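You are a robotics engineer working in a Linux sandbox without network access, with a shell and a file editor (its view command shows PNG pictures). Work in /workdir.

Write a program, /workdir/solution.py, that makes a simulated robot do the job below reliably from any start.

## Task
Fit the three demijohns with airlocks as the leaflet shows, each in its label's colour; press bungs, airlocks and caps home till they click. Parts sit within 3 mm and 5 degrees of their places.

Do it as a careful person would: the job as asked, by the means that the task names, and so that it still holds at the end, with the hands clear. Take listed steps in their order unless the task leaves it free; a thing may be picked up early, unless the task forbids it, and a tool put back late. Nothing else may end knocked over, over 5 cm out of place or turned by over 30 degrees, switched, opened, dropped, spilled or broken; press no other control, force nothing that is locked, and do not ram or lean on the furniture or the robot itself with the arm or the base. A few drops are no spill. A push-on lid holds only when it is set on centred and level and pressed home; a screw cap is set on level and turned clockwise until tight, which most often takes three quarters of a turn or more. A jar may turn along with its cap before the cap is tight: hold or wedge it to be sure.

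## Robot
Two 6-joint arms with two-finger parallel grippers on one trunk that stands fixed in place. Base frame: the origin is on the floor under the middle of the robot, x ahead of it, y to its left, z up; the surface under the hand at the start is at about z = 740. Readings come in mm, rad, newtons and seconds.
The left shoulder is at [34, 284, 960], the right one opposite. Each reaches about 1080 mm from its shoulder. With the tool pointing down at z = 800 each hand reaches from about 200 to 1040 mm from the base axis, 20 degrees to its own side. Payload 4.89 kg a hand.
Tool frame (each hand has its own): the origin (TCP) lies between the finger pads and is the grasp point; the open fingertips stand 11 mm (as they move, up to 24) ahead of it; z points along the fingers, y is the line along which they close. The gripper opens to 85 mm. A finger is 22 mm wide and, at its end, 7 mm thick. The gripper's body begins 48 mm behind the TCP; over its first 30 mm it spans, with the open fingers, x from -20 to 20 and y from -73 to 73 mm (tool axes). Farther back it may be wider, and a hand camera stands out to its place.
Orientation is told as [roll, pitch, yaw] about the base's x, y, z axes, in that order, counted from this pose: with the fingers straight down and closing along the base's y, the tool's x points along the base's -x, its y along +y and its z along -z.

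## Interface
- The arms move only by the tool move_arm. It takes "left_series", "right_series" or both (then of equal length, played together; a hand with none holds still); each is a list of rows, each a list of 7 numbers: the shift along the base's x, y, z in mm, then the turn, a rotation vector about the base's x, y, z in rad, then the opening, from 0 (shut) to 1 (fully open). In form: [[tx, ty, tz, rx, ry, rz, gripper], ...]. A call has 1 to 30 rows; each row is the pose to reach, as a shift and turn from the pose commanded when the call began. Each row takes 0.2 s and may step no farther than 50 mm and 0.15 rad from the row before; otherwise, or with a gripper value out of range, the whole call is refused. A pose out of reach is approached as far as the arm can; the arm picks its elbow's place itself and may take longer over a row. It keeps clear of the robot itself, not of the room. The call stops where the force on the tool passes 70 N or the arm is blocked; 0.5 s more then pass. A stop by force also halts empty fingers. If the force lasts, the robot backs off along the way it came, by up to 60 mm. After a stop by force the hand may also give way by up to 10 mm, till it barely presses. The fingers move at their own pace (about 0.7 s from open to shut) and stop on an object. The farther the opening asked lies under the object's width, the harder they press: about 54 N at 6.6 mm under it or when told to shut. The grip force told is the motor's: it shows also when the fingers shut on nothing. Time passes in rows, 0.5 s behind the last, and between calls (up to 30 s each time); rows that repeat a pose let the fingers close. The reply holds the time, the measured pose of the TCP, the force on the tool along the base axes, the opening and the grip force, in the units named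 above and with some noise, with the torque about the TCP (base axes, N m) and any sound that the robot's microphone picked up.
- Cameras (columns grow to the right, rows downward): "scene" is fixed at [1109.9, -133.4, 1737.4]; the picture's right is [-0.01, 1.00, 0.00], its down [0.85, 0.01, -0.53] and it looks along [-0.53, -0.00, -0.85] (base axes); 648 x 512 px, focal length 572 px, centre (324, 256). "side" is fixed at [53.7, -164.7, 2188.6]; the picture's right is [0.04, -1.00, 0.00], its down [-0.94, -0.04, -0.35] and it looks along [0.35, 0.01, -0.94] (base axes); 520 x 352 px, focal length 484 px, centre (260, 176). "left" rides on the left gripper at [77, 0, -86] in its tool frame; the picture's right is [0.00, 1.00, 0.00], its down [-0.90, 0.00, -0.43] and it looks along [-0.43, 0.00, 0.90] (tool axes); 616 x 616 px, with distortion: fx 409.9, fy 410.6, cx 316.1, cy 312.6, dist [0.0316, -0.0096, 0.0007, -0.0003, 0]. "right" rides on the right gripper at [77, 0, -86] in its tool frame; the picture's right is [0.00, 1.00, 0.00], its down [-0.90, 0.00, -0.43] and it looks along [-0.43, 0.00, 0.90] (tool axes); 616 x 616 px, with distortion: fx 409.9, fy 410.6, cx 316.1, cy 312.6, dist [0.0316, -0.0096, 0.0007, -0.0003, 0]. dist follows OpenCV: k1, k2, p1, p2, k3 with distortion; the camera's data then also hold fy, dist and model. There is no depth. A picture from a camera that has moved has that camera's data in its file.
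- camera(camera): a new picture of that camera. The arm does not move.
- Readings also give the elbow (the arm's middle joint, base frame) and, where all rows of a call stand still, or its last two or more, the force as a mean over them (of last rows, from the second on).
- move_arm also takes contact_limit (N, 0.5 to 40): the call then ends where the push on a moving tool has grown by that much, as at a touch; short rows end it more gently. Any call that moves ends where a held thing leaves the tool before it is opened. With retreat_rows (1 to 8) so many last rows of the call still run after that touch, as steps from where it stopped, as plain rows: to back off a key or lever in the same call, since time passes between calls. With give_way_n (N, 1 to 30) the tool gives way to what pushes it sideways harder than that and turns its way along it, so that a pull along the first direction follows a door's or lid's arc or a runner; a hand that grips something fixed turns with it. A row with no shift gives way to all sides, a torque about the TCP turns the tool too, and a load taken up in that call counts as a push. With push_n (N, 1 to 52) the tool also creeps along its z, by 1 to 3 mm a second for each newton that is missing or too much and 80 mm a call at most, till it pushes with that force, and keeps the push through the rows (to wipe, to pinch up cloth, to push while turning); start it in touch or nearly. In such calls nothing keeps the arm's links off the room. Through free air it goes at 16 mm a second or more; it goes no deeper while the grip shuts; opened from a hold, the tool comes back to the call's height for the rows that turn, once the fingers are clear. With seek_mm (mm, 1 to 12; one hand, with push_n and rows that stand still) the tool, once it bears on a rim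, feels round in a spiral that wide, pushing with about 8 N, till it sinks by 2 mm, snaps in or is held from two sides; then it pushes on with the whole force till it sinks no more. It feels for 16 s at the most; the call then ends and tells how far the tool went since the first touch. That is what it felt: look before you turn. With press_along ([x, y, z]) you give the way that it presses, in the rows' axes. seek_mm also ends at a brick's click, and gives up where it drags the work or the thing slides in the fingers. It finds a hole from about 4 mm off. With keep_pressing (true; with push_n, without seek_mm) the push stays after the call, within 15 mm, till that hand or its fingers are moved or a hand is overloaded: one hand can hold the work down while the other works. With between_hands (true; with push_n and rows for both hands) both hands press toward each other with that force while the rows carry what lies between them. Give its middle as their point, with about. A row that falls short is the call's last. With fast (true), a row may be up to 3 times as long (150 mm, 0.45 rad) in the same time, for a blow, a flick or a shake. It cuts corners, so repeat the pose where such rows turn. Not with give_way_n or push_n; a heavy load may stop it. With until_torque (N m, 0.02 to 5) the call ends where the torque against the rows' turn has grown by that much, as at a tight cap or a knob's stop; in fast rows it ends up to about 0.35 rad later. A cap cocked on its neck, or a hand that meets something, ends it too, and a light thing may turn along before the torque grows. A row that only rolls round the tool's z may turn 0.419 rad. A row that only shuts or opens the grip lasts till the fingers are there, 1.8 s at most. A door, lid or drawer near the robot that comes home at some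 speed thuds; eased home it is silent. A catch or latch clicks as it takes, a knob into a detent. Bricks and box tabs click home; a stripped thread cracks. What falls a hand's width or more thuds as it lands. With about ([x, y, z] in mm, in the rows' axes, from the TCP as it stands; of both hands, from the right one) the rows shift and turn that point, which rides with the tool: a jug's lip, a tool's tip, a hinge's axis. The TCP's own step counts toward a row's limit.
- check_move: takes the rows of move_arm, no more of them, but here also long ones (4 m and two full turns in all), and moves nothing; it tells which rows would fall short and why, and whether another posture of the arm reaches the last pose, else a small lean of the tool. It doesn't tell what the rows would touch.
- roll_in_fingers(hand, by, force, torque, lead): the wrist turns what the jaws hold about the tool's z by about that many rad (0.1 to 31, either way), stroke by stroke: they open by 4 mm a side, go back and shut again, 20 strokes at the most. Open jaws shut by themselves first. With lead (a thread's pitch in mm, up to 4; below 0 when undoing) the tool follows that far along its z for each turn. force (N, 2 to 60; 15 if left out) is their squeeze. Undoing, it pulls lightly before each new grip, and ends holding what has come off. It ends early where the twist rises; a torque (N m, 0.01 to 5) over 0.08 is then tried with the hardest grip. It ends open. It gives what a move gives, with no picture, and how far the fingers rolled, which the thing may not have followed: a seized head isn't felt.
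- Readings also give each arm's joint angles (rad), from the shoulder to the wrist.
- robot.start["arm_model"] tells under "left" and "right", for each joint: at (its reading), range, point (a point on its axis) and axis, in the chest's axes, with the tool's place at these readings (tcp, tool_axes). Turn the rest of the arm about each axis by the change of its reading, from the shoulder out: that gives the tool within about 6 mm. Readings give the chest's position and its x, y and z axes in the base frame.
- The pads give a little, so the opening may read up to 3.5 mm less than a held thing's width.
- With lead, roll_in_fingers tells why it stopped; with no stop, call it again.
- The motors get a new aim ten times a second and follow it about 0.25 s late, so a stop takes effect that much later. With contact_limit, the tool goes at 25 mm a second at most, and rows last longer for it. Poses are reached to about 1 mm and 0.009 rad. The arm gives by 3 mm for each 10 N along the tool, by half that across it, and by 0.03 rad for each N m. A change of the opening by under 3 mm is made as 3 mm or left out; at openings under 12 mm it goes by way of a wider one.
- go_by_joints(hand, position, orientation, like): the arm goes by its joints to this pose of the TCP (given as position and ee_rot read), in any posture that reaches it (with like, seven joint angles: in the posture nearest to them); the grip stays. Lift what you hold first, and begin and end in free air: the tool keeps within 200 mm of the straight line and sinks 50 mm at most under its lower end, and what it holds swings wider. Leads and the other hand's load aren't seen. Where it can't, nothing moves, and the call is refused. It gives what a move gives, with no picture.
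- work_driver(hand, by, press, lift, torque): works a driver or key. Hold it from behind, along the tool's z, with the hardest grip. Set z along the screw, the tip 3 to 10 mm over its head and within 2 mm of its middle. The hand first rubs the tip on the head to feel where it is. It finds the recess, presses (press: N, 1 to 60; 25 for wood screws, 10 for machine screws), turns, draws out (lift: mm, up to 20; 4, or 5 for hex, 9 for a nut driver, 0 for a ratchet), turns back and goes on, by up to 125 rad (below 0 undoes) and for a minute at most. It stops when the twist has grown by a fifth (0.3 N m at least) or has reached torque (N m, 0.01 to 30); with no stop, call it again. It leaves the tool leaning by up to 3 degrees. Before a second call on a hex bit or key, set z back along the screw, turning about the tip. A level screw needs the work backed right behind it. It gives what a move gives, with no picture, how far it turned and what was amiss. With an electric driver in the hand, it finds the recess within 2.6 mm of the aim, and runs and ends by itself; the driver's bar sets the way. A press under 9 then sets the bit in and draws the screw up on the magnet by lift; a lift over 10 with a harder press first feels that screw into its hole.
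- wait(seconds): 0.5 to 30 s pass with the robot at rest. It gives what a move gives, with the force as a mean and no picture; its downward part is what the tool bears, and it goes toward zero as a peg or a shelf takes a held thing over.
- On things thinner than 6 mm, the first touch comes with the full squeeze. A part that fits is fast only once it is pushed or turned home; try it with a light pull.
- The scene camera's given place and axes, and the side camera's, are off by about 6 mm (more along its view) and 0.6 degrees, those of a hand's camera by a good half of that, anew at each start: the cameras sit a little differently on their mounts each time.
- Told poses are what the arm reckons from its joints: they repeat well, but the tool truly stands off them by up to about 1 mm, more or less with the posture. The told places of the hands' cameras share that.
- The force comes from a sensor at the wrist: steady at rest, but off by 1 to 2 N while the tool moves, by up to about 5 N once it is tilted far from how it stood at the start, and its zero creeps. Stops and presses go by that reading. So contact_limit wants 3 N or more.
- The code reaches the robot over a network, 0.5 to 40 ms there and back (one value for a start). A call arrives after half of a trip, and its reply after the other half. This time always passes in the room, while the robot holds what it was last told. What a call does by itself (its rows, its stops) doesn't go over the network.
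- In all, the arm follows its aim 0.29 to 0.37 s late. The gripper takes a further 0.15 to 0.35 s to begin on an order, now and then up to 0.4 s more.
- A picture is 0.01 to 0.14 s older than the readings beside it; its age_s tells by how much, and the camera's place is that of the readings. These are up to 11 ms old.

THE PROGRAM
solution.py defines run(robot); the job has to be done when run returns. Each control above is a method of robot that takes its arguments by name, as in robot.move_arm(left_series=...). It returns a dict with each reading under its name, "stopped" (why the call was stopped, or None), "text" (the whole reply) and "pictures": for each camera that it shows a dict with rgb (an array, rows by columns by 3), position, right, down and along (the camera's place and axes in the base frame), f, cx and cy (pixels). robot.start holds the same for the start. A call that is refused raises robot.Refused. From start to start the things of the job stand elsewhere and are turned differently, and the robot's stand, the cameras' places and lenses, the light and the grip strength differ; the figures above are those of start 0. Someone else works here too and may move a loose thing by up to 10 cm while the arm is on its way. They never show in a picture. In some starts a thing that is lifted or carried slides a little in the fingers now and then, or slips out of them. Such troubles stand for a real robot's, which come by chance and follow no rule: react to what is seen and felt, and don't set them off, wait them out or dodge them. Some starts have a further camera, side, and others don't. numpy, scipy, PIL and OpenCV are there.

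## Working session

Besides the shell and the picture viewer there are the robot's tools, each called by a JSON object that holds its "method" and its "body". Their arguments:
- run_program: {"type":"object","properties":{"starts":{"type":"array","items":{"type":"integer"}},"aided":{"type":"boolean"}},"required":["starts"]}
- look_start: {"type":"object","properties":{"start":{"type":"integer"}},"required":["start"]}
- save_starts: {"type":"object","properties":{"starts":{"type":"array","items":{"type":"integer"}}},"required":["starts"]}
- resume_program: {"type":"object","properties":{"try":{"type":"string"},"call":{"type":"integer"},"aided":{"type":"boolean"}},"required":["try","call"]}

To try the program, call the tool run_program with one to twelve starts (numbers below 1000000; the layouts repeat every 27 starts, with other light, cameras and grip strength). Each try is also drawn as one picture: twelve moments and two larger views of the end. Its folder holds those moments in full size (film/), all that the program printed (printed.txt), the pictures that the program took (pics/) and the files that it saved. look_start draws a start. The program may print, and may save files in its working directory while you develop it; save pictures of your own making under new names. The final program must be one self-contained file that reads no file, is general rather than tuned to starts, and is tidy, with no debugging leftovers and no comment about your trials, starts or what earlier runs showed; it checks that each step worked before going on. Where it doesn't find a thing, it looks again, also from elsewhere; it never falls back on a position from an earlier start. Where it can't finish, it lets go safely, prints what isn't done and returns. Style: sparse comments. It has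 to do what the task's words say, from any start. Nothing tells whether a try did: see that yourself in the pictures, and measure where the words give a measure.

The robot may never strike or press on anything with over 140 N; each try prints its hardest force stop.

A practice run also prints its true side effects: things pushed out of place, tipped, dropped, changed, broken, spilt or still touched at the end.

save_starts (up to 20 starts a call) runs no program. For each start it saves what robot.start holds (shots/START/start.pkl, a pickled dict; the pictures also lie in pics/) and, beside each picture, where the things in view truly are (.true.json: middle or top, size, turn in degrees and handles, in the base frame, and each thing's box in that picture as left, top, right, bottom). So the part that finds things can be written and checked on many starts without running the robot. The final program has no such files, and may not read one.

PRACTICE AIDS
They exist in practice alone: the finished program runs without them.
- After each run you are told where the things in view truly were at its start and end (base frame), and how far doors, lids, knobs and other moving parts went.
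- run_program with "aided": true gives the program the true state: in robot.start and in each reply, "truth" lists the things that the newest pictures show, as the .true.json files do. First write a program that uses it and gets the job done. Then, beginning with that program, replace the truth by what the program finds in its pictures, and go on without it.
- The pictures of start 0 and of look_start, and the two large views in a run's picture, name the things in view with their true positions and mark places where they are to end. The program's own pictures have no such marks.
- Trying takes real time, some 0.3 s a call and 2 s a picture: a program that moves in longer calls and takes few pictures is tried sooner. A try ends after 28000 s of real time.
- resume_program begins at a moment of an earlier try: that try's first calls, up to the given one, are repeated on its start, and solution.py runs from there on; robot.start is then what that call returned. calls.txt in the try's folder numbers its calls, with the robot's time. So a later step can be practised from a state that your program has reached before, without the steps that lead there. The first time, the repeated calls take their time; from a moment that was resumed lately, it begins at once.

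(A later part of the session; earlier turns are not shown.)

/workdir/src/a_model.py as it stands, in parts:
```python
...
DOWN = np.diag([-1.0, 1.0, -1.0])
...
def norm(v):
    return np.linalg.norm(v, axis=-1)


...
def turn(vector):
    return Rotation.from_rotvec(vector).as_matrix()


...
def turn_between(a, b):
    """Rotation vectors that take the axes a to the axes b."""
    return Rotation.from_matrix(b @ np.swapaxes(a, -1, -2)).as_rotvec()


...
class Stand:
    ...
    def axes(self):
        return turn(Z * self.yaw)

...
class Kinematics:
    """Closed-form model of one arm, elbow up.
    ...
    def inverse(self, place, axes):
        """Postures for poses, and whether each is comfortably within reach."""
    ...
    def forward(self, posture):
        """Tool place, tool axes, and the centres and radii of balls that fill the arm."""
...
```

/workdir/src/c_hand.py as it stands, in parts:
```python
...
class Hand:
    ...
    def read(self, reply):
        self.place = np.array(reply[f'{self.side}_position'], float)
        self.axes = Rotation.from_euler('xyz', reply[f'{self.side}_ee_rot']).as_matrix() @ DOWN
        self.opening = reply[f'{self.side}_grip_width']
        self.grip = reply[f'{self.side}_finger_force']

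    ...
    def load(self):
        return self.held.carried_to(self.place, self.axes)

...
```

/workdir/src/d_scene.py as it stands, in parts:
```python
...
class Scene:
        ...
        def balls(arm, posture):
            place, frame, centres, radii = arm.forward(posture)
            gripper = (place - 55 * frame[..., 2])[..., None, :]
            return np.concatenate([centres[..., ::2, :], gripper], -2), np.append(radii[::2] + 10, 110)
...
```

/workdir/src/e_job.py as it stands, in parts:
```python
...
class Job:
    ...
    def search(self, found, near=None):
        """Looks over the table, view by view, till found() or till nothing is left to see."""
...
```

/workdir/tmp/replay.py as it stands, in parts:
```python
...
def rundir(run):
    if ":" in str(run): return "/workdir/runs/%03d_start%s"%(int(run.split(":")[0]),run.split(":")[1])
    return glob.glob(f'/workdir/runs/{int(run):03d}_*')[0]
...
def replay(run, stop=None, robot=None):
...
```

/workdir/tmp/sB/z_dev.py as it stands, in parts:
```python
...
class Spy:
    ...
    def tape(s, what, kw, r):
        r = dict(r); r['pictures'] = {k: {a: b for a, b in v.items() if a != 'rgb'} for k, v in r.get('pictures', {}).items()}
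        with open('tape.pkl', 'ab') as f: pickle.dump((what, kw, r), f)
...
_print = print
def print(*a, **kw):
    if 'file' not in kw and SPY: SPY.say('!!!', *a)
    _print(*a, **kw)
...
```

```bash
cd /workdir && cat > tmp/p5.py <<'EOF'
import glob,re,collections
C=collections.defaultdict(list)
for d in sorted(glob.glob('/workdir/runs/02[1-4]_*')):
    kind=None; run=d.split('/')[-1].replace('_start',':')[1:]
    L=open(d+'/log.txt').read().split('\n'); cur=None
    for l in L:
        m=re.search(r'===== (\w+) (\w+)',l)
        if m: kind=m[1]; cur=[]; C[kind].append((run,m[2],cur))
        m=re.search(r'\] (descended|pushed|touched|pressed|!!!) (.*?)( F |$)',l)
        if m and cur is not None: cur.append(m[1][:4]+' '+m[2][:40].strip())
for kind in ('cap',):
    n=0
    for run,col,ev in C[kind]:
        if len(ev)<=2 and ev and 'click' in ev[-1]: n+=1; continue
        print(run,col,' | '.join(ev)[:260])
    print(kind,'plain',n,'of',len(C[kind]))
EOF
python tmp/p5.py
```

```text
21:17 yellow !!! Trying again: the yellow cap is not in t | desc 1.0 0.7 7.0 | push -0.9 click
21:17 red desc 1.0 0.4 7.0 | push -0.8 click | !!! All three demijohns are fitted. | !!! calls 421 pics 101 clock 959 real 1178 i
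21:22 blue desc 1.0 6.8 7.0 | push 1.4 | touc 1.0 0.9 | pres -0.5 click
21:22 red !!! Trying again: the red cap is not in the | !!! Trying again: the red cap is not on the | touc 0.0 -4.0 | pres -4.0 | !!! Trying again: the red cap is not home | !!! Trying again: the red cap is not on the | touc 0.0 -3.4 | pres -3.4 | !!! Trying again: the 
21:23 red !!! Trying again: the red cap is not in the | desc 1.0 1.1 7.0 | push -0.6 click | !!! All three demijohns are fitted. | !!! calls 586 pics 147 clock 1319 real 1606
21:24 blue !!! Trying again: the blue cap is not in the | desc 1.0 0.8 7.0 | push -0.4 click
21:24 red !!! Trying again: the red cap is not in the | desc 1.0 4.1 7.0 | push -3.9 click | !!! All three demijohns are fitted. | !!! calls 527 pics 130 clock 1201 real 1373
22:1 yellow !!! Trying again: the yellow cap is not in t | desc 1.0 0.5 7.0 | push -7.4 click
22:1 red desc 1.0 0.1 7.0 | push -1.5 click | !!! All three demijohns are fitted. | !!! calls 490 pics 125 clock 1168 real 1446
22:13 red desc 1.0 -0.1 7.0 | push -4.5 click | !!! All three demijohns are fitted. | !!! calls 476 pics 120 clock 1168 real 1445
22:15 red desc 1.0 1.3 7.0 | push -5.0 click | !!! All three demijohns are fitted. | !!! calls 544 pics 147 clock 1244 real 1471
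22:18 yellow !!! Trying again: the yellow cap is not in t | desc 1.0 1.4 7.0 | push -4.6 click
22:18 red !!! Trying again: the red airlock is not bet | !!! Trying again: the red cap is not in the | !!! Trying again: the red cap is not on the | touc 0.0 -4.3 | pres -4.3 | !!! Trying again: the red cap is not home | !!! Trying again: the red cap is not on the | tou
22:20 blue !!! Trying again: the blue cap is not in the | desc 1.0 0.5 7.0 | push -5.0 click
22:20 red desc 1.0 0.7 7.0 | push -0.8 click | !!! All three demijohns are fitted. | !!! calls 445 pics 109 clock 1058 real 1298
22:21 blue !!! Trying again: the blue cap is not in the | !!! Trying again: the blue cap is not on the | touc 0.0 -3.8 | pres -3.8 | !!! Trying again: the blue cap is not home | !!! Trying again: the blue cap is not on the | touc 0.0 -4.0 | pres -4.0 | !!! Trying again: 
22:25 red !!! Trying again: the red cap is not in the | desc 1.0 4.8 7.0 | push -2.1 click | !!! All three demijohns are fitted. | !!! calls 467 pics 118 clock 1035 real 1314
22:26 blue !!! Trying again: the blue cap is not in the | desc 1.0 1.4 7.0 | push 0.2 click
22:26 red !!! Trying again: the red cap is not in the | desc 1.0 1.6 7.0 | push -2.6 click | !!! All three demijohns are fitted. | !!! calls 435 pics 108 clock 975 real 1285 i
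22:3 red desc 1.0 0.8 7.0 | push -5.2 click | !!! All three demijohns are fitted. | !!! calls 466 pics 124 clock 1044 real 1299
23:100 red desc 1.0 0.7 7.0 | push -5.3 click | !!! All three demijohns are fitted. | !!! calls 569 pics 156 clock 1320 real 1442
23:101 red desc 1.0 0.6 7.0 | push -0.8 click | !!! All three demijohns are fitted. | !!! calls 394 pics 92 clock 906 real 1134 in
23:102 red desc 1.0 0.5 7.0 | push -6.0 click | !!! All three demijohns are fitted. | !!! calls 385 pics 93 clock 826 real 1059 in
23:103 yellow desc 1.0 6.0 7.0 | push 0.0 | touc 1.0 6.4 | pres 0.0 click
23:103 blue touc 1.0 0.3 | pres 0.2 | !!! All three demijohns are fitted. | !!! calls 622 pics 156 clock 1174 real 1445
23:104 red desc 1.0 1.3 7.0 | push -0.2 click | !!! All three demijohns are fitted. | !!! calls 391 pics 92 clock 862 real 1081 in
23:105 red desc 1.0 6.1 7.0 | push -0.1 | touc 1.0 6.7 | pres -0.1 click | !!! All three demijohns are fitted. | !!! calls 436 pics 106 clock 1004 real 1228
23:106 yellow desc 1.0 1.1 7.0 | push -5.8 click | !!! Not done: red bung, red airlock, red flo | !!! calls 424 pics 124 clock 1245 real 1434
23:107 red desc 1.0 4.3 7.0 | push -4.6 click | !!! All three demijohns are fitted. | !!! calls 368 pics 88 clock 806 real 1053 in
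23:108 red desc 1.0 4.6 7.0 | push -1.7 click | !!! All three demijohns are fitted. | !!! calls 465 pics 120 clock 1090 real 1265
23:109 red desc 1.0 1.2 7.0 | push 0.1 click | !!! All three demijohns are fitted. | !!! calls 404 pics 103 clock 895 real 1118 i
24:100 red desc 1.0 1.0 7.0 | push -3.0 click | !!! All three demijohns are fitted. | !!! calls 463 pics 110 clock 1085 real 1424
24:103 yellow desc 1.0 6.1 7.0 | push 0.7 | touc 1.0 6.8 | pres 1.6
24:103 yellow touc 0.0 -4.1 | pres -4.1 | !!! Trying again: the yellow cap is not home | !!! Trying again: something is in the way of | !!! Trying again: something is in the way of | !!! Trying again: something is in the way of | !!! Trying again: the yellow cap had to be p
24:106 red desc 1.0 1.3 7.0 | push -0.4 click | !!! All three demijohns are fitted. | !!! calls 390 pics 96 clock 853 real 1165 in
24:110 red desc 1.0 0.7 7.0 | push -5.5 click | !!! All three demijohns are fitted. | !!! calls 413 pics 100 clock 879 real 1256 i
24:111 yellow !!! Trying again: no free way for the right | desc 1.0 1.2 7.0 | push -0.8 click
24:111 red desc 1.0 0.9 7.0 | push -3.4 click | !!! All three demijohns are fitted. | !!! calls 410 pics 102 clock 915 real 1252 i
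24:112 red !!! Trying again: no free way for the right | desc 1.0 1.8 7.0 | push -2.9 click | !!! All three demijohns are fitted. | !!! calls 416 pics 101 clock 940 real 1286 i
24:113 red desc 1.0 0.4 7.0 | push -1.1 click | !!! All three demijohns are fitted. | !!! calls 383 pics 91 clock 864 real 1192 in
24:114 red desc 1.0 1.5 7.0 | push -0.1 click | !!! All three demijohns are fitted. | !!! calls 411 pics 97 clock 878 real 1189 in
24:115 yellow desc 1.0 6.0 7.0 | push -1.6 | touc 0.0 -3.7 | pres -3.7 | !!! Trying again: the yellow cap is not home | !!! Trying again: there is no free grasp of | !!! Trying again: the yellow cap is not on t | touc 0.0 -4.1 | pres -4.1 | !!! Trying again: the yellow cap 
24:115 red desc 1.0 0.5 7.0 | push -5.8 click | !!! Not done: yellow cap | !!! calls 461 pics 128 clock 1006 real 1316
24:116 blue desc 1.0 6.7 7.0 | push 0.9 | touc 1.0 1.7 | pres 0.5 click
24:116 blue touc 1.0 0.4 | pres -0.3 | !!! All three demijohns are fitted. | !!! calls 523 pics 121 clock 1208 real 1528
cap plain 54 of 99
```

```bash
cd /workdir && ls -t tmp | head -60; grep -l "resume\|Tape(" tmp/* 2>/dev/null | head; cat tmp/build.sh; cat tmp/log.sh; grep -n "seek" runs/0[12]*/log.txt | head -5; ls runs | tail -3; ls runs/024_start115
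```

```text
p5.py
m3_bung.pkl
m3_cap.pkl
m3.py
mouthset.pkl
m2.py
a.jpg
m1.py
f2.py
rp
g1.py
oB.txt
v9_tmp_sB.txt
sB
oA.txt
v9_tmp_sA.txt
sA
v9_old_src_run23.txt
strayset.pkl
v9.py
v8.py
v7.py
d5.py
e1.py
o1.txt
d4.py
o2.txt
d3.py
f1.py
s15.pkl
d2.py
b2.jpg
b1.jpg
d1.py
v6.py
v3.py
d76.jpg
d60.jpg
p6.py
p4.py
v5.py
p3.py
t7.py
p2.py
r2.py
r1.py
p1.py
t6.py
b.png
b.jpg
pics.py
tr.py
log.sh
mon.sh
f1b.txt
f1a.txt
t5.py
t4.py
t3.py
s2.py
tmp/replay.py
cd /workdir
if [ "$1" = final ]; then cat src/[a-y]_*.py | grep -v '^ *note(' > solution.py; else cat src/*.py > solution.py; fi
python -m py_compile solution.py && (python -m pyflakes solution.py 2>/dev/null; true)
# log.sh RUN:START [FROM_CALL [TO_CALL]]
f=$(ls -d /workdir/runs/$(printf %03d ${1%:*})_start${1#*:})/log.txt
awk -v a=${2:-0} -v b=${3:-99999} '{n=substr($1,2)+0} /^\[/ && n>=a && n<=b' $f | grep -v 'changed by as much' | grep -v '\. stops so far: [^|]*$' | sed 's/; the commanded pose .*//; s/  */ /g; s/\[ /[/g; s/ \]/]/g' | cut -c1-${W:-190}
024_start114
024_start115
024_start116
calls.txt
film
film.png
log.txt
pics
printed.txt
room.png
solution.py
states.pkl
tape.pkl
```

```bash
cd /workdir && grep -h -B2 -A2 "felt\|spiral" runs/02[0-4]*/log.txt | cut -c1-220 | head -60
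```

```text
(no output)
```

```bash
cd /workdir && python tmp/tape.py 24:116 0 0 | head -3; cat tmp/tape.py; python - <<'EOF'
import pickle,glob
def load_all(f):
    out=[]
    with open(f,'rb') as h:
        while True:
            try: out.append(pickle.load(h))
            except EOFError: return out
for d in sorted(glob.glob('runs/02[1-4]_*')):
    for i,(w,kw,r) in enumerate(load_all(d+'/tape.pkl')):
        if 'seek_mm' in kw:
            t=[l for l in r['text'].split('\n') if not l.startswith(('left','right','chest','clock','truth','stops so far','hardest'))]
            print(d[5:],i,kw['push_n'],' | '.join(t)[:230])
EOF
```

```text
import pickle,sys,glob,numpy as np
np.set_printoptions(precision=1,suppress=True,linewidth=200)
T=[]
with open("/workdir/runs/%03d_start%s"%(int(sys.argv[1].split(":")[0]),sys.argv[1].split(":")[1])+'/tape.pkl','rb') as h:
    while True:
        try: T.append(pickle.load(h))
        except EOFError: break
for i in range(int(sys.argv[2]),min(int(sys.argv[3])+1,len(T))):
    w,k,r=T[i]
    if w=='camera': print(i,'pic'); continue
    s='right' if 'right_series' in k else 'left'; rows=np.array(k[s+'_series'])
    print(i,f"{r['clock']:.1f}",s[0],len(rows),rows[-1,:3],np.degrees(rows[-1,3:6]),f'w{rows[-1,6]*85:.0f}',{a:b for a,b in k.items() if 'series' not in a and a!='press_along'} or '','->',r[s+'_position'],np.degrees(r[s+'_ee_rot']),'F',r[s+'_ft_force'],r[s+'_grip_width'],r[s+'_finger_force'],'STOP' if r['stopped'] else '','snap' if 'snap' in r['text'] else '')
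021_start13 250 50 the right tool went since the first touch: [-1.1, 0.2, -19.3] | heard: snap | stopped in row 5 (right hand): it sank and bears again, or is held from two sides; the commanded pose is now the measured one
021_start14 234 50 the left tool went since the first touch: [-0.8, 0.5, -2.0] | heard: snap | stopped in row 5 (left hand): it sank and bears again, or is held from two sides; the commanded pose is now the measured one
021_start14 263 50 the right tool went since the first touch: [-1.5, -0.8, -19.2] | heard: snap | stopped in row 5 (right hand): it sank and bears again, or is held from two sides; the commanded pose is now the measured one
021_start14 312 50 the left tool went since the first touch: [-1.2, 0.3, -17.1] | heard: snap | stopped in row 5 (left hand): it sank and bears again, or is held from two sides; the commanded pose is now the measured one
021_start15 277 50 the right tool went since the first touch: [-0.9, -0.4, -4.0] | heard: snap | stopped in row 5 (right hand): it sank and bears again, or is held from two sides; the commanded pose is now the measured one
021_start15 309 50 the left tool went since the first touch: [-0.3, 0.0, -2.7] | heard: snap | stopped in row 5 (left hand): it sank and bears again, or is held from two sides; the commanded pose is now the measured one
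021_start17 232 50 the right tool went since the first touch: [-0.8, 0.4, -20.8] | heard: snap | stopped in row 5 (right hand): it sank and bears again, or is held from two sides; the commanded pose is now the measured one
021_start17 252 50 the right tool went since the first touch: [-1.1, -1.0, -33.1] | heard: snap | stopped in row 5 (right hand): it sank and bears again, or is held from two sides; the commanded pose is now the measured one
021_start18 210 50 the right tool went since the first touch: [-0.8, 0.2, -16.9] | heard: snap | stopped in row 5 (right hand): it sank and bears again, or is held from two sides; the commanded pose is now the measured one
021_start18 228 50 the right tool went since the first touch: [-0.4, 0.2, -16.2] | heard: snap | stopped in row 5 (right hand): it sank and bears again, or is held from two sides; the commanded pose is now the measured one
021_start21 213 50 the right tool went since the first touch: [-0.4, 0.2, -18.2] | heard: snap | stopped in row 5 (right hand): it sank and bears again, or is held from two sides; the commanded pose is now the measured one
021_start21 232 50 the right tool went since the first touch: [-1.4, -0.3, -16.8] | heard: snap | stopped in row 5 (right hand): it sank and bears again, or is held from two sides; the commanded pose is now the measured one
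021_start21 262 50 the right tool went since the first touch: [-0.6, -0.4, -2.7] | heard: snap | stopped in row 5 (right hand): it sank and bears again, or is held from two sides; the commanded pose is now the measured one
021_start22 321 50 the right tool went since the first touch: [0.0, -0.1, -2.6] | heard: snap | stopped in row 5 (right hand): it sank and bears again, or is held from two sides; the commanded pose is now the measured one
021_start23 198 20 the left tool went since the first touch: [-0.4, 0.2, -4.3] | stopped in row 5 (left hand): it sank and bears again, or is held from two sides; the commanded pose is now the measured one
021_start23 307 50 the right tool went since the first touch: [-1.2, -0.2, -33.0] | heard: snap | stopped in row 5 (right hand): it sank and bears again, or is held from two sides; the commanded pose is now the measured one
021_start23 329 50 the right tool went since the first touch: [-0.6, 0.3, -24.3] | heard: snap | stopped in row 5 (right hand): it sank and bears again, or is held from two sides; the commanded pose is now the measured one
021_start24 216 50 the right tool went since the first touch: [-0.5, -0.1, -16.1] | heard: snap | stopped in row 5 (right hand): it sank and bears again, or is held from two sides; the commanded pose is now the measured one
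021_start24 235 50 the right tool went since the first touch: [-0.5, -0.5, -21.5] | heard: snap | stopped in row 5 (right hand): it sank and bears again, or is held from two sides; the commanded pose is now the measured one
021_start24 254 50 the right tool went since the first touch: [-1.6, -0.4, -19.4] | heard: snap | stopped in row 5 (right hand): it sank and bears again, or is held from two sides; the commanded pose is now the measured one
022_start1 297 50 the right tool went since the first touch: [-2.2, 0.0, -31.9] | heard: snap | stopped in row 5 (right hand): it sank and bears again, or is held from two sides; the commanded pose is now the measured one
022_start1 317 50 the right tool went since the first touch: [-2.6, -0.6, -22.0] | heard: snap | stopped in row 5 (right hand): it sank and bears again, or is held from two sides; the commanded pose is now the measured one
022_start1 347 50 the right tool went since the first touch: [-1.5, -0.8, -21.0] | heard: snap | stopped in row 5 (right hand): it sank and bears again, or is held from two sides; the commanded pose is now the measured one
022_start13 252 50 the right tool went since the first touch: [-1.6, 0.4, -18.6] | heard: snap | stopped in row 5 (right hand): it sank and bears again, or is held from two sides; the commanded pose is now the measured one
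022_start13 286 50 the right tool went since the first touch: [-2.2, -1.0, -24.7] | heard: snap | stopped in row 5 (right hand): it sank and bears again, or is held from two sides; the commanded pose is now the measured one
022_start13 317 50 the right tool went since the first touch: [-2.3, -1.4, -34.8] | heard: snap | stopped in row 5 (right hand): it sank and bears again, or is held from two sides; the commanded pose is now the measured one
022_start14 232 50 the left tool went since the first touch: [-0.8, 0.5, -16.3] | heard: snap | stopped in row 5 (left hand): it sank and bears again, or is held from two sides; the commanded pose is now the measured one
022_start14 253 50 the right tool went since the first touch: [-1.8, -0.4, -20.1] | heard: snap | stopped in row 5 (right hand): it sank and bears again, or is held from two sides; the commanded pose is now the measured one
022_start14 299 50 the right tool went since the first touch: [-1.3, -1.2, -21.0] | heard: snap | stopped in row 5 (right hand): it sank and bears again, or is held from two sides; the commanded pose is now the measured one
022_start15 293 50 the right tool went since the first touch: [-0.9, -0.7, -2.6] | heard: snap | stopped in row 5 (right hand): it sank and bears again, or is held from two sides; the commanded pose is now the measured one
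022_start18 213 50 the right tool went since the first touch: [-1.6, 2.3, 0.0]
022_start20 290 50 the right tool went since the first touch: [-0.8, -0.3, -2.8] | heard: snap | stopped in row 5 (right hand): it sank and bears again, or is held from two sides; the commanded pose is now the measured one
022_start21 207 50 the right tool went since the first touch: [-1.3, 0.1, -19.4] | heard: snap | stopped in row 5 (right hand): it sank and bears again, or is held from two sides; the commanded pose is now the measured one
022_start21 226 50 the right tool went since the first touch: [-2.0, 0.1, -19.3] | heard: snap | stopped in row 5 (right hand): it sank and bears again, or is held from two sides; the commanded pose is now the measured one
022_start21 263 50 the right tool went since the first touch: [-2.5, -1.2, -25.9] | heard: snap | stopped in row 5 (right hand): it sank and bears again, or is held from two sides; the commanded pose is now the measured one
022_start25 234 50 the right tool went since the first touch: [-1.0, 0.3, -17.3] | heard: snap | stopped in row 5 (right hand): it sank and bears again, or is held from two sides; the commanded pose is now the measured one
022_start25 253 50 the right tool went since the first touch: [-0.9, 0.0, -17.7] | heard: snap | stopped in row 5 (right hand): it sank and bears again, or is held from two sides; the commanded pose is now the measured one
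022_start25 273 50 the right tool went since the first touch: [-1.4, 0.3, -20.1] | heard: snap | stopped in row 5 (right hand): it sank and bears again, or is held from two sides; the commanded pose is now the measured one
022_start26 269 50 the right tool went since the first touch: [-2.9, -0.3, -21.2] | heard: snap | stopped in row 5 (right hand): it sank and bears again, or is held from two sides; the commanded pose is now the measured one
022_start26 288 50 the right tool went since the first touch: [-1.8, -0.4, -20.8] | heard: snap | stopped in row 5 (right hand): it sank and bears again, or is held from two sides; the commanded pose is now the measured one
022_start3 222 50 the right tool went since the first touch: [-1.4, -0.4, -19.6] | heard: snap | stopped in row 5 (right hand): it sank and bears again, or is held from two sides; the commanded pose is now the measured one
022_start3 271 50 the right tool went since the first touch: [-0.6, 0.3, -16.5] | heard: snap | stopped in row 5 (right hand): it sank and bears again, or is held from two sides; the commanded pose is now the measured one
022_start3 338 50 the right tool went since the first touch: [-1.7, -1.0, -19.2] | heard: snap | stopped in row 5 (right hand): it sank and bears again, or is held from two sides; the commanded pose is now the measured one
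023_start100 437 50 the left tool went since the first touch: [-0.5, 0.4, -2.4] | heard: snap | stopped in row 5 (left hand): it sank and bears again, or is held from two sides; the commanded pose is now the measured one
023_start101 222 50 the left tool went since the first touch: [0.7, -0.3, -18.3] | heard: snap | stopped in row 5 (left hand): it sank and bears again, or is held from two sides; the commanded pose is now the measured one
023_start101 243 50 the right tool went since the first touch: [-0.9, -0.4, -17.7] | heard: snap | stopped in row 5 (right hand): it sank and bears again, or is held from two sides; the commanded pose is now the measured one
023_start101 265 50 the right tool went since the first touch: [-0.8, -0.5, -1.8] | heard: snap | stopped in row 5 (right hand): it sank and bears again, or is held from two sides; the commanded pose is now the measured one
023_start102 230 50 the right tool went since the first touch: [-0.2, 0.4, -26.3] | the right forearm leant on something, up to 92 N | heard: snap | stopped in row 5 (right hand): the arm was blocked (forearm on something outside); the commanded pose
023_start102 252 50 the right tool went since the first touch: [-1.2, -0.5, -23.2] | heard: snap | stopped in row 5 (right hand): it sank and bears again, or is held from two sides; the commanded pose is now the measured one
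023_start103 429 50 the right tool went since the first touch: [-0.9, -0.4, -18.1] | heard: snap | stopped in row 5 (right hand): it sank and bears again, or is held from two sides; the commanded pose is now the measured one
023_start103 448 50 the right tool went since the first touch: [-1.5, -0.4, -19.4] | heard: snap | stopped in row 5 (right hand): it sank and bears again, or is held from two sides; the commanded pose is now the measured one
023_start103 469 50 the right tool went since the first touch: [-1.7, -0.5, -20.9] | heard: snap | stopped in row 5 (right hand): it sank and bears again, or is held from two sides; the commanded pose is now the measured one
023_start104 235 50 the right tool went since the first touch: [-1.0, -0.4, -7.4] | heard: snap | stopped in row 5 (right hand): it sank and bears again, or is held from two sides; the commanded pose is now the measured one
023_start104 259 50 the right tool went since the first touch: [-0.8, -0.1, -19.4] | heard: snap | stopped in row 5 (right hand): it sank and bears again, or is held from two sides; the commanded pose is now the measured one
023_start105 209 50 the right tool went since the first touch: [-1.1, 0.0, -1.7] | heard: snap | stopped in row 5 (right hand): it sank and bears again, or is held from two sides; the commanded pose is now the measured one
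023_start105 229 50 the right tool went since the first touch: [-0.8, 0.1, -5.8] | heard: snap | stopped in row 5 (right hand): it sank and bears again, or is held from two sides; the commanded pose is now the measured one
023_start105 251 50 the right tool went since the first touch: [-0.8, -0.2, -1.8] | heard: snap | stopped in row 5 (right hand): it sank and bears again, or is held from two sides; the commanded pose is now the measured one
023_start106 129 20 the left tool went since the first touch: [0.5, -0.4, -7.4] | heard: snap | stopped in row 5 (left hand): it sank and bears again, or is held from two sides; the commanded pose is now the measured one
023_start106 335 50 the right tool went since the first touch: [-0.2, -0.8, -2.3] | heard: snap | stopped in row 5 (right hand): it sank and bears again, or is held from two sides; the commanded pose is now the measured one
023_start107 200 50 the right tool went since the first touch: [-0.6, -0.3, -2.6] | heard: snap | stopped in row 5 (right hand): it sank and bears again, or is held from two sides; the commanded pose is now the measured one
023_start107 241 50 the right tool went since the first touch: [-0.8, -0.1, -16.0] | heard: snap | stopped in row 5 (right hand): it sank and bears again, or is held from two sides; the commanded pose is now the measured one
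023_start108 246 50 the right tool went since the first touch: [-0.3, -0.1, -1.5] | heard: snap | stopped in row 5 (right hand): it sank and bears again, or is held from two sides; the commanded pose is now the measured one
023_start108 336 50 the right tool went since the first touch: [-1.0, -0.3, -2.2] | heard: snap | stopped in row 5 (right hand): it sank and bears again, or is held from two sides; the commanded pose is now the measured one
023_start109 224 50 the right tool went since the first touch: [-2.3, 0.1, -19.1] | heard: snap | stopped in row 5 (right hand): it sank and bears again, or is held from two sides; the commanded pose is now the measured one
023_start109 251 50 the right tool went since the first touch: [-0.8, -0.4, -3.2] | heard: snap | stopped in row 5 (right hand): it sank and bears again, or is held from two sides; the commanded pose is now the measured one
023_start109 274 50 the right tool went since the first touch: [-1.6, -0.5, -20.3] | heard: snap | stopped in row 5 (right hand): it sank and bears again, or is held from two sides; the commanded pose is now the measured one
024_start100 286 50 the right tool went since the first touch: [-0.4, -0.3, -4.8] | heard: snap | stopped in row 5 (right hand): it sank and bears again, or is held from two sides; the commanded pose is now the measured one
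024_start100 305 50 the right tool went since the first touch: [-0.6, -0.1, -2.2] | heard: snap | stopped in row 5 (right hand): it sank and bears again, or is held from two sides; the commanded pose is now the measured one
024_start103 65 8 the left tool went since the first touch: [-0.6, 2.4, -0.5] | stopped in row 5 (left hand): it sank and bears again, or is held from two sides; the commanded pose is now the measured one
024_start103 234 50 the right tool went since the first touch: [-1.7, -0.5, -20.9] | heard: snap | stopped in row 5 (right hand): it sank and bears again, or is held from two sides; the commanded pose is now the measured one
024_start106 210 50 the right tool went since the first touch: [-0.5, -0.2, -2.7] | heard: snap | stopped in row 5 (right hand): it sank and bears again, or is held from two sides; the commanded pose is now the measured one
024_start106 230 50 the right tool went since the first touch: [-1.3, -1.3, -21.4] | heard: snap | stopped in row 5 (right hand): it sank and bears again, or is held from two sides; the commanded pose is now the measured one
024_start106 249 50 the right tool went since the first touch: [-1.1, -0.3, -19.1] | heard: snap | stopped in row 5 (right hand): it sank and bears again, or is held from two sides; the commanded pose is now the measured one
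024_start110 281 50 the right tool went since the first touch: [-0.4, -0.2, -3.7] | heard: snap | stopped in row 5 (right hand): it sank and bears again, or is held from two sides; the commanded pose is now the measured one
024_start111 223 50 the right tool went since the first touch: [-1.4, 0.0, -19.9] | heard: snap | stopped in row 5 (right hand): it sank and bears again, or is held from two sides; the commanded pose is now the measured one
024_start111 262 50 the right tool went since the first touch: [-0.7, -0.3, -16.2] | heard: snap | stopped in row 5 (right hand): it sank and bears again, or is held from two sides; the commanded pose is now the measured one
024_start111 281 50 the right tool went since the first touch: [-0.4, -0.1, -2.8] | heard: snap | stopped in row 5 (right hand): it sank and bears again, or is held from two sides; the commanded pose is now the measured one
024_start112 229 50 the right tool went since the first touch: [0.9, 0.3, -3.0] | heard: snap | stopped in row 5 (right hand): it sank and bears again, or is held from two sides; the commanded pose is now the measured one
024_start112 280 50 the right tool went since the first touch: [0.1, 0.3, -2.3] | heard: snap | stopped in row 5 (right hand): it sank and bears again, or is held from two sides; the commanded pose is now the measured one
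024_start113 215 50 the right tool went since the first touch: [-2.6, 0.3, -21.9] | heard: snap | stopped in row 5 (right hand): it sank and bears again, or is held from two sides; the commanded pose is now the measured one
024_start113 235 50 the right tool went since the first touch: [-2.0, 0.2, -22.6] | heard: snap | stopped in row 5 (right hand): it sank and bears again, or is held from two sides; the commanded pose is now the measured one
024_start113 257 50 the right tool went since the first touch: [-2.3, -0.5, -22.0] | heard: snap | stopped in row 5 (right hand): it sank and bears again, or is held from two sides; the commanded pose is now the measured one
024_start114 253 50 the right tool went since the first touch: [-1.8, -0.4, -24.7] | heard: snap | stopped in row 5 (right hand): it sank and bears again, or is held from two sides; the commanded pose is now the measured one
024_start114 277 50 the left tool went since the first touch: [-0.4, -0.3, -2.7] | heard: snap | stopped in row 5 (left hand): it sank and bears again, or is held from two sides; the commanded pose is now the measured one
024_start115 199 50 the right tool went since the first touch: [-1.0, -0.2, -3.6] | heard: snap | stopped in row 5 (right hand): it sank and bears again, or is held from two sides; the commanded pose is now the measured one
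024_start115 221 50 the right tool went since the first touch: [-0.7, -0.3, -18.0] | heard: snap | stopped in row 5 (right hand): it sank and bears again, or is held from two sides; the commanded pose is now the measured one
024_start115 240 50 the right tool went since the first touch: [-0.1, -0.5, -18.3] | heard: snap | stopped in row 5 (right hand): it sank and bears again, or is held from two sides; the commanded pose is now the measured one
024_start116 274 50 the right tool went since the first touch: [-1.4, 0.1, -18.8] | heard: snap | stopped in row 5 (right hand): it sank and bears again, or is held from two sides; the commanded pose is now the measured one
024_start116 350 50 the right tool went since the first touch: [-1.4, -1.2, -8.4] | heard: snap | stopped in row 5 (right hand): it sank and bears again, or is held from two sides; the commanded pose is now the measured oneTraceback (most recent call last):
  File "/workdir/tmp/tape.py", line 11, in <module>
    s='right' if 'right_series' in k else 'left'; rows=np.array(k[s+'_series'])
                                                                ~^^^^^^^^^^^^^
KeyError: 'left_series'
```

```bash
cd /workdir && python - <<'EOF'
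import pickle,glob,re
def load_all(f):
    out=[]
    with open(f,'rb') as h:
        while True:
            try: out.append(pickle.load(h))
            except EOFError: return out
for d in sorted(glob.glob('runs/0*_*')):
    try: T=load_all(d+'/tape.pkl')
    except FileNotFoundError: continue
    for i,(w,kw,r) in enumerate(T):
        m=re.search(r'[^\n]*(leant|blocked)[^\n]*',r.get('text','')) 
        if m and i: print(d[5:],i,{k:v for k,v in kw.items() if 'series' not in k},m[0][:140])
EOF
bash tmp/log.sh 23:102 222 236; python tmp/tape.py 23:102 224 234; cat runs/023_start102/printed.txt
```

```text
014_start3 310 {'push_n': 50, 'press_along': [0, 0, -1], 'seek_mm': 4} the right forearm leant on something, up to 24 N
014_start3 335 {'push_n': 50, 'press_along': [0, 0, -1], 'seek_mm': 4} the right forearm leant on something, up to 6 N
014_start8 252 {'push_n': 50, 'press_along': [0, 0, -1], 'seek_mm': 4} the right forearm leant on something, up to 76 N
014_start8 253 {'contact_limit': 25} the right forearm leant on something, up to 35 N
014_start8 278 {'push_n': 50, 'press_along': [0, 0, -1], 'seek_mm': 4} the right forearm leant on something, up to 76 N
014_start8 292 {'push_n': 50, 'press_along': [0, 0, -1], 'seek_mm': 4} the right forearm leant on something, up to 76 N
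014_start8 293 {'contact_limit': 25} the right forearm leant on something, up to 18 N
014_start8 307 {'push_n': 50, 'press_along': [0, 0, -1], 'seek_mm': 4} the right forearm leant on something, up to 75 N
014_start8 308 {'contact_limit': 25} the right forearm leant on something, up to 27 N
014_start8 321 {'push_n': 50, 'press_along': [0, 0, -1], 'seek_mm': 4} the right forearm leant on something, up to 77 N
014_start8 322 {'contact_limit': 25} the right forearm leant on something, up to 27 N
014_start8 334 {'push_n': 50, 'press_along': [0, 0, -1], 'seek_mm': 4} the right forearm leant on something, up to 104 N
014_start8 335 {'contact_limit': 25} the right forearm leant on something, up to 5 N
014_start8 347 {'push_n': 50, 'press_along': [0, 0, -1], 'seek_mm': 4} the right forearm leant on something, up to 77 N
014_start8 348 {'contact_limit': 25} the right forearm leant on something, up to 30 N
014_start8 361 {'push_n': 50, 'press_along': [0, 0, -1], 'seek_mm': 4} the right forearm leant on something, up to 75 N
015_start4 291 {'push_n': 50, 'press_along': [0, 0, -1], 'seek_mm': 4} the right forearm leant on something, up to 22 N
015_start4 292 {} the right forearm leant on something, up to 13 N
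021_start17 282 {'push_n': 50, 'press_along': [0, 0, -1]} the right forearm leant on something, up to 7 N
023_start102 230 {'push_n': 50, 'press_along': [0, 0, -1], 'seek_mm': 4} the right forearm leant on something, up to 92 N
023_start102 231 {} the right forearm leant on something, up to 78 N
023_start102 232 {} the right forearm leant on something, up to 5 N
[224 p56 513s] hold 0.78/171 moved [-0.4 -0. 0.7] -0.0deg w 37.5 27.7
[224 p56 513s] stand right 0.71/115 [671.2 -242.6] 0.8
[225 p56 515s] seat right [655.7 -235.2 952.1] hover [-95.6 25.6 125.] z [9.7 -2.6 -0.] x [-0. 0. -10.] gap 22 held [10.1 -0. 13.5] 
[227 p57 521s] hold 0.75/178 moved [-0.4 -0. 0.5] -0.0deg w 37.5 27.5
[227 p57 521s] mouth right 0.63/94 [672. -240.5] 0.1
[228 p57 523s] aimed off [-0.2 0.4 23.2]
[229 p57 524s] descended 1.0 15.9 20.0 F [-1.6, 3.0, 1.0] w 37.5 27.8
[230 p57 529s] . the right tool went since the first touch: [-0.2, 0.4, -26.3] | the right forearm leant on something, up to 92 N | heard: snap | stopped in row 5 (right hand): the arm was b
[230 p57 529s] pushed -10.6 click F [6.2, -4.6, -10.7] w 37.5 28.4
[231 p57 532s] . the right forearm leant on something, up to 78 N | heard: pop
[232 p57 533s] . the right forearm leant on something, up to 5 N
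[233 p57 535s] ===== airlock red real 721 in robot 477
224 pic
225 514.9 r 2 [-0.  -0.1 -1.1] [ 0.   0.2 -0.3] w30  -> [560.1, -209.2, 1077.0] [169.  -89.9 175.8] F [-0.3, 1.9, 1.5] 37.5 27.6  
226 521.2 r 5 [ 95.6 -26.  -98.9] [0. 0. 0.] w30 {'contact_limit': 7.0} -> [656.4, -235.7, 978.1] [170.3 -89.9 174.5] F [-0.3, 2.2, 1.3] 37.5 27.5  
227 pic
228 522.6 r 2 [ 2.1 -1.  -2.2] [ 0.  -0.  -0.1] w30  -> [658.3, -236.3, 976.1] [171.5 -89.9 173.3] F [-0.6, 2.0, 1.3] 37.5 27.9  
229 524.2 r 12 [  0.2  -0.4 -28.2] [ 0.  -0.  -0.1] w30 {'contact_limit': 4} -> [658.0, -236.4, 968.8] [ 152.8  -90.  -168. ] F [-1.6, 3.0, 1.0] 37.5 27.8 STOP 
230 529.0 r 5 [0. 0. 0.] [0. 0. 0.] w30 {'push_n': 50, 'seek_mm': 4} -> [657.4, -236.2, 942.3] [-177.8  -81.7  162.7] F [6.2, -4.6, -10.7] 37.5 28.4 STOP snap
231 531.5 r 1 [0. 0. 0.] [0. 0. 0.] w48  -> [657.0, -236.0, 942.6] [-178.1  -81.6  163. ] F [-0.5, 1.8, 1.8] 48.7 0.0  
232 532.8 r 3 [ 0.   0.  35.5] [0. 0. 0.] w48  -> [658.0, -236.5, 976.2] [-177.9  -81.7  162.8] F [-0.3, 2.3, 1.4] 48.7 0.0  
233 534.9 r 7 [-97.8  26.9 101. ] [2.5 8.  0.1] w48  -> [560.5, -210.0, 1077.8] [-29.9 -89.7  14.9] F [-0.1, 1.5, 1.4] 48.7 0.1  
234 539.7 r 20 [-129.9  -77.2 -122.9] [-88.3  73.9  48.4] w52  -> [430.7, -287.2, 955.4] [-28.5  19.6  86.7] F [0.2, 0.9, 0.3] 52.9 0.0  
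Trying again: the yellow airlock is not between the fingers
All three demijohns are fitted.
calls 385 pics 93 clock 826 real 1059 in robot 795
```

```bash
cd /workdir && export OMP_NUM_THREADS=1 && cat > tmp/q1.py <<'EOF'
exec(open('/workdir/tmp/replay.py').read())
def true_chain(start,side,q):
    m=start['arm_model'][side]; P=np.array(m['point'],float); A=np.array(m['axis'],float); tcp=np.array(m['tcp'],float)
    for i in range(7):
        R=turn(A[i]*(q[i]-m['at'][i])); c=P[i].copy()
        P[i+1:]=c+(P[i+1:]-c)@R.T; A[i+1:]=A[i+1:]@R.T; tcp=c+R@(tcp-c)
    return P+start['chest position'],tcp+start['chest position']
for arg in sys.argv[1:]:
    run,*calls=arg.split(',')
    T=load_all(rundir(run)+'/tape.pkl'); start=T[0][2]
    for c in map(int,calls):
        w,kw,r=T[c]; side='right' if 'right_series' in kw else 'left'
        arm=Kinematics(start['arm_model'][side],np.array(start['chest position']))
        place=np.array(r[side+'_position']); axes=Rotation.from_euler('xyz',r[side+'_ee_rot']).as_matrix()@DOWN
        po,ok=arm.inverse(place,axes); _,_,balls,radii=arm.forward(po)
        i=np.argmin(balls[:,2]-radii)
        P,tcp=true_chain(start,side,r[side+'_joint angles'])
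        _print(run,c,place,'z',axes[:,2]*10,'posture',po*10,'q',np.array(r[side+'_joint angles'])*10,'lowest',i,balls[i],round(balls[i,2]-radii[i]-740),'T',r[side+'_torque'])
        _print('    joints',*P[3:])
EOF
python tmp/q1.py 23:102,229,230,231,232 21:17,281,282; sed -n '/^230/,+1p' runs/023_start102/calls.txt | cut -c1-300; ls runs/023_start102/film
```

```text
23:102 229 [ 658.  -236.4  968.8] z [ 9.65 -2.62 -0.  ] posture [ 2.87  8.31 20.38 15.71 -5.52  0.  ] q [ 2.86  8.33  0.   20.39 44.42 21.22  0.  ] lowest 26 [ 481.43 -337.72  839.92] 45 T [0.09, 0.2, -0.3]
    joints [ 359.7  -324.79 1245.9 ] [ 459.93 -295.28  868.04] [ 424.11 -173.48  868.01] [ 520.63 -199.59  967.98]
23:102 230 [ 657.4 -236.2  942.3] z [ 9.56 -2.57  1.44] posture [ 2.84  9.92 19.4  17.4  -5.4  -0.93] q [ 2.83  9.95  0.   19.37 46.72 21.1  -0.93] lowest 26 [ 496.93 -334.75  779.45] -16 T [0.12, 0.06, -0.28]
    joints [ 400.31 -313.96 1191.44] [ 478.7  -291.13  808.  ] [ 443.24 -169.22  807.98] [ 522.56 -199.53  921.03]
23:102 231 [ 657.  -236.   942.6] z [ 9.55 -2.58  1.46] posture [ 2.85  9.93 19.39 17.42 -5.42 -0.94] q [ 2.84  9.93  0.   19.39 46.74 21.14 -0.94] lowest 26 [ 497.11 -334.17  779.31] -16 T [0.08, 0.18, -0.28]
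    joints [ 399.76 -313.75 1192.15] [ 478.12 -290.84  808.72] [ 442.54 -168.97  808.69] [ 521.58 -199.65  921.84]
23:102 232 [ 658.  -236.5  976.2] z [ 9.55 -2.58  1.44] posture [ 2.83  9.09 19.68 17.4  -5.4  -0.93] q [ 2.83  9.09  0.   19.69 46.18 21.12 -0.93] lowest 26 [ 499.06 -334.4   813.74] 19 T [0.07, 0.14, -0.36]
    joints [ 379.96 -319.88 1221.2 ] [ 478.1  -291.31  842.73] [ 442.64 -169.4   842.7 ] [ 521.92 -199.9   955.73]
21:17 281 [706.5 -66.3 954.1] z [ 9.62 -2.58  0.86] posture [ 5.58 10.69 15.03 16.96 -8.16 -0.88] q [ 5.59 10.7   0.   15.03 42.67 23.88 -0.87] lowest 26 [ 590.18 -136.37  808.84] 14 T [0.2, 0.94, -0.33]
    joints [ 372.31 -216.38 1164.1 ] [ 551.22 -104.41  833.72] [483.86   3.29 833.65] [569.62 -29.02 941.35]
21:17 282 [706.4 -66.5 949.7] z [ 9.6  -2.58  1.09] posture [ 5.57 10.93 14.83 17.3  -8.14 -1.07] q [ 5.57 10.94  0.   14.82 43.06 23.84 -1.06] lowest 26 [ 593.34 -134.98  799.15] 4 T [-0.28, 0.66, -0.34]
    joints [ 376.78 -214.47 1155.09] [ 555.07 -103.38  824.08] [487.93   4.45 824.01] [570.4  -29.71 933.69]
230 529.0 s move_arm
231 531.5 s move_arm
00_0s.png
01_33s.png
02_68s.png
03_96s.png
04_162s.png
05_208s.png
06_280s.png
07_350s.png
08_437s.png
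09_549s.png
10_680s.png
11_826s.png
```

View /workdir/runs/023_start102/film.png

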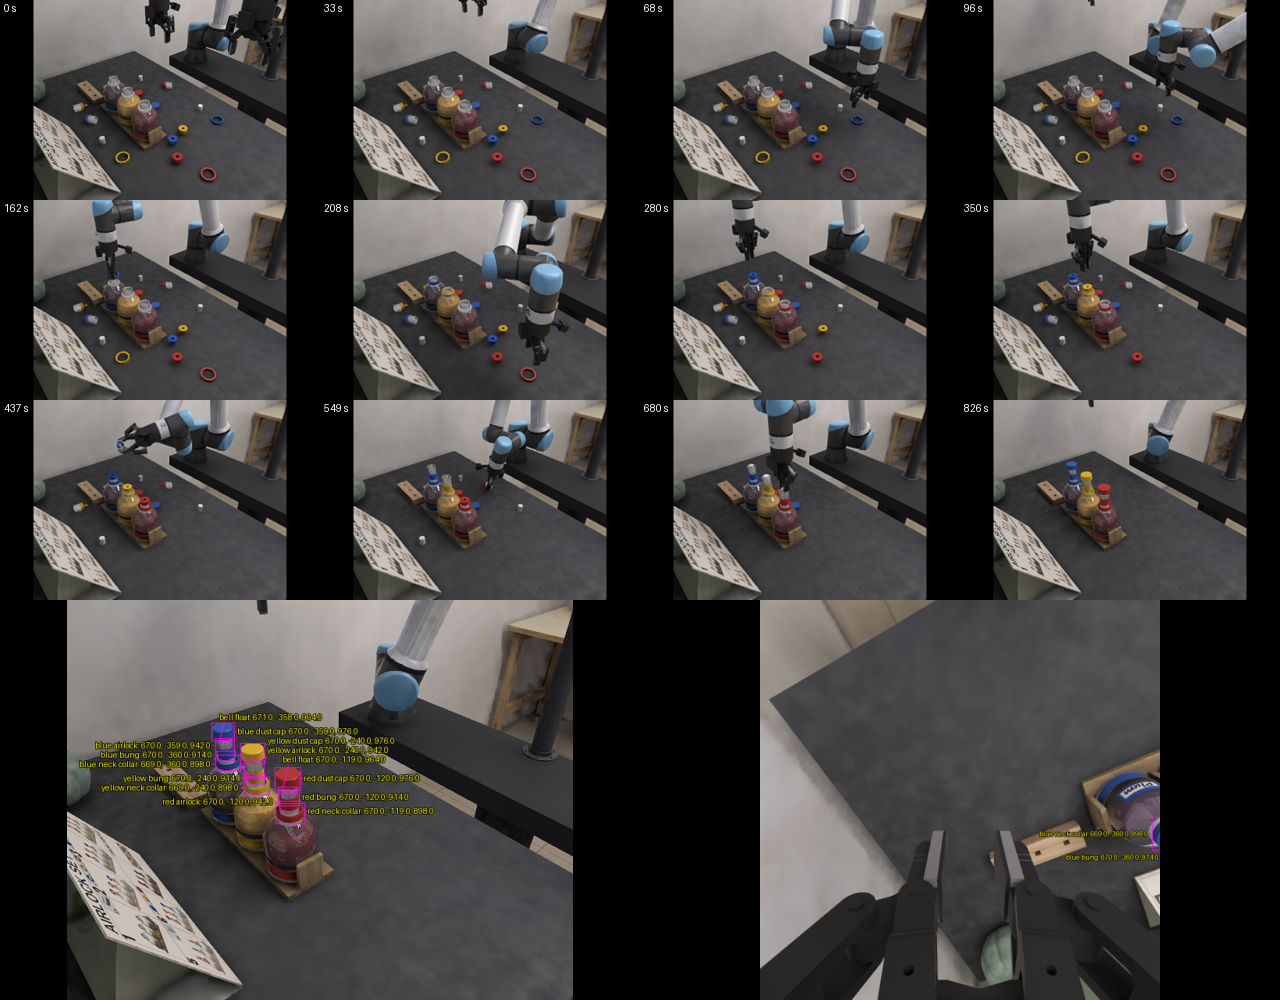

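```bash
cd /workdir && export OMP_NUM_THREADS=1 && cat > tmp/q2.py <<'EOF'
exec(open('/workdir/tmp/replay.py').read())
rows=[]
for d in sorted(glob.glob('/workdir/runs/%s_*'%sys.argv[1])):
    T=load_all(d+'/tape.pkl'); start=T[0][2]; prev=start
    for c,(w,kw,r) in enumerate(T):
        if kw.get('push_n',0)>=8 and w=='move':
            side='right' if 'right_series' in kw else 'left'
            arm=Kinematics(start['arm_model'][side],np.array(start['chest position']))
            def st(r):
                place=np.array(r[side+'_position']); axes=Rotation.from_euler('xyz',r[side+'_ee_rot']).as_matrix()@DOWN
                po,ok=arm.inverse(place,axes); _,_,balls,radii=arm.forward(po)
                return place,axes,(balls[:,2]-radii).min()-740,po
            a,b=st(prev),st(r)
            if a[1][2,2]>-0.6:
                rows.append((b[2],f"{d.split('/')[-1][1:].replace('_start',':')} c{c} {side[0]} n{kw['push_n']} {'S' if 'seek_mm' in kw else ' '} dt {r['clock']-prev['clock']:.1f} z {a[0][2]:.0f} dz {b[0][2]-a[0][2]:.1f} pitch {np.degrees(np.arcsin(a[1][2,2])):.1f} d {np.degrees(norm(turn_between(a[1],b[1]))):.1f} low {a[2]:.0f}->{b[2]:.0f} Fz {r[side+'_ft_force'][2]} grip {r[side+'_finger_force']} {'snap' if 'snap' in r['text'] else ''}",np.degrees(norm(turn_between(a[1],b[1])))))
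        prev=r if w=='move' else prev
rows.sort()
for r in rows[:int(sys.argv[2])]: _print(r[1])
_print(len(rows),'turn',np.percentile([r[2] for r in rows],[10,50,75,90,100]),'low',np.percentile([r[0] for r in rows],[5,10,25,50]))
EOF
python tmp/q2.py '02[1-4]' 26
```

```text
23:102 c230 r n50 S dt 4.8 z 969 dz -26.5 pitch -0.0 d 8.3 low 45->-16 Fz -10.7 grip 28.4 snap
21:17 c282 r n50   dt 2.6 z 954 dz -4.4 pitch 4.9 d 1.4 low 14->4 Fz 42.8 grip 31.3 snap
24:113 c257 r n50 S dt 6.5 z 971 dz -21.8 pitch -0.1 d 4.7 low 51->9 Fz 6.7 grip 60.6 snap
21:21 c213 r n50 S dt 3.6 z 969 dz -18.6 pitch -0.2 d 4.3 low 46->9 Fz 4.6 grip 48.6 snap
24:106 c230 r n50 S dt 4.5 z 972 dz -21.8 pitch 0.1 d 4.0 low 48->9 Fz 3.6 grip 58.9 snap
24:113 c215 r n50 S dt 6.5 z 972 dz -22.2 pitch 0.4 d 3.2 low 47->11 Fz 7.4 grip 59.9 snap
23:104 c259 r n50 S dt 4.0 z 971 dz -21.4 pitch -0.6 d 5.1 low 55->12 Fz 11.1 grip 50.1 snap
24:112 c229 r n50 S dt 8.3 z 968 dz -17.4 pitch 0.5 d 3.3 low 43->12 Fz 3.5 grip 59.9 snap
21:13 c250 r n50 S dt 3.7 z 970 dz -20.3 pitch -0.0 d 3.2 low 48->14 Fz 3.5 grip 40.0 snap
22:26 c269 r n50 S dt 6.0 z 971 dz -21.4 pitch 0.2 d 2.7 low 47->14 Fz 3.5 grip 63.0 snap
23:106 c335 r n50 S dt 9.6 z 969 dz -17.7 pitch -0.4 d 3.5 low 47->14 Fz 4.3 grip 58.1 snap
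24:111 c223 r n50 S dt 3.6 z 971 dz -20.4 pitch -0.0 d 2.6 low 48->16 Fz -3.7 grip 49.5 snap
24:112 c280 r n50 S dt 7.9 z 967 dz -17.0 pitch 0.0 d 3.4 low 47->16 Fz 3.5 grip 60.7 snap
22:3 c222 r n50 S dt 3.8 z 972 dz -20.0 pitch 0.4 d 2.4 low 47->16 Fz 0.8 grip 45.0 snap
22:25 c273 r n50 S dt 4.1 z 971 dz -20.7 pitch 0.0 d 2.8 low 50->17 Fz 2.2 grip 57.4 snap
22:21 c207 r n50 S dt 3.7 z 970 dz -20.0 pitch -0.0 d 2.3 low 47->17 Fz 4.4 grip 48.8 snap
22:25 c253 r n50 S dt 3.5 z 969 dz -18.0 pitch -0.4 d 2.7 low 47->17 Fz 3.4 grip 58.2 snap
23:102 c203 r n50   dt 1.7 z 955 dz -4.4 pitch 0.0 d 1.9 low 30->18 Fz 47.3 grip 28.0 snap
22:26 c288 r n50 S dt 5.8 z 972 dz -21.1 pitch -0.1 d 2.7 low 51->18 Fz 2.0 grip 62.7 snap
24:103 c257 r n50   dt 1.7 z 952 dz -1.6 pitch 0.1 d 1.5 low 27->20 Fz 51.4 grip 52.3 snap
22:13 c252 r n50 S dt 3.5 z 969 dz -18.9 pitch -0.0 d 1.1 low 47->23 Fz 5.8 grip 40.2 snap
22:21 c263 r n50 S dt 7.1 z 977 dz -26.4 pitch -10.6 d 11.2 low 100->24 Fz 6.0 grip 38.5 snap
23:107 c241 r n50 S dt 3.6 z 969 dz -18.0 pitch -0.4 d 0.9 low 48->26 Fz 2.3 grip 53.8 snap
23:107 c220 r n50   dt 1.6 z 953 dz -2.3 pitch -2.2 d 2.2 low 39->28 Fz 47.7 grip 53.3 snap
21:23 c359 r n50   dt 2.3 z 968 dz -15.9 pitch -0.4 d 1.5 low 51->29 Fz 26.2 grip 36.0 snap
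21:23 c329 r n50 S dt 14.0 z 972 dz -39.0 pitch -14.6 d 10.5 low 117->30 Fz -0.2 grip 36.7 snap
115 turn [ 1.57  2.7   3.86 10.6  11.3 ] low [11.55 15.99 35.12 84.43]
```

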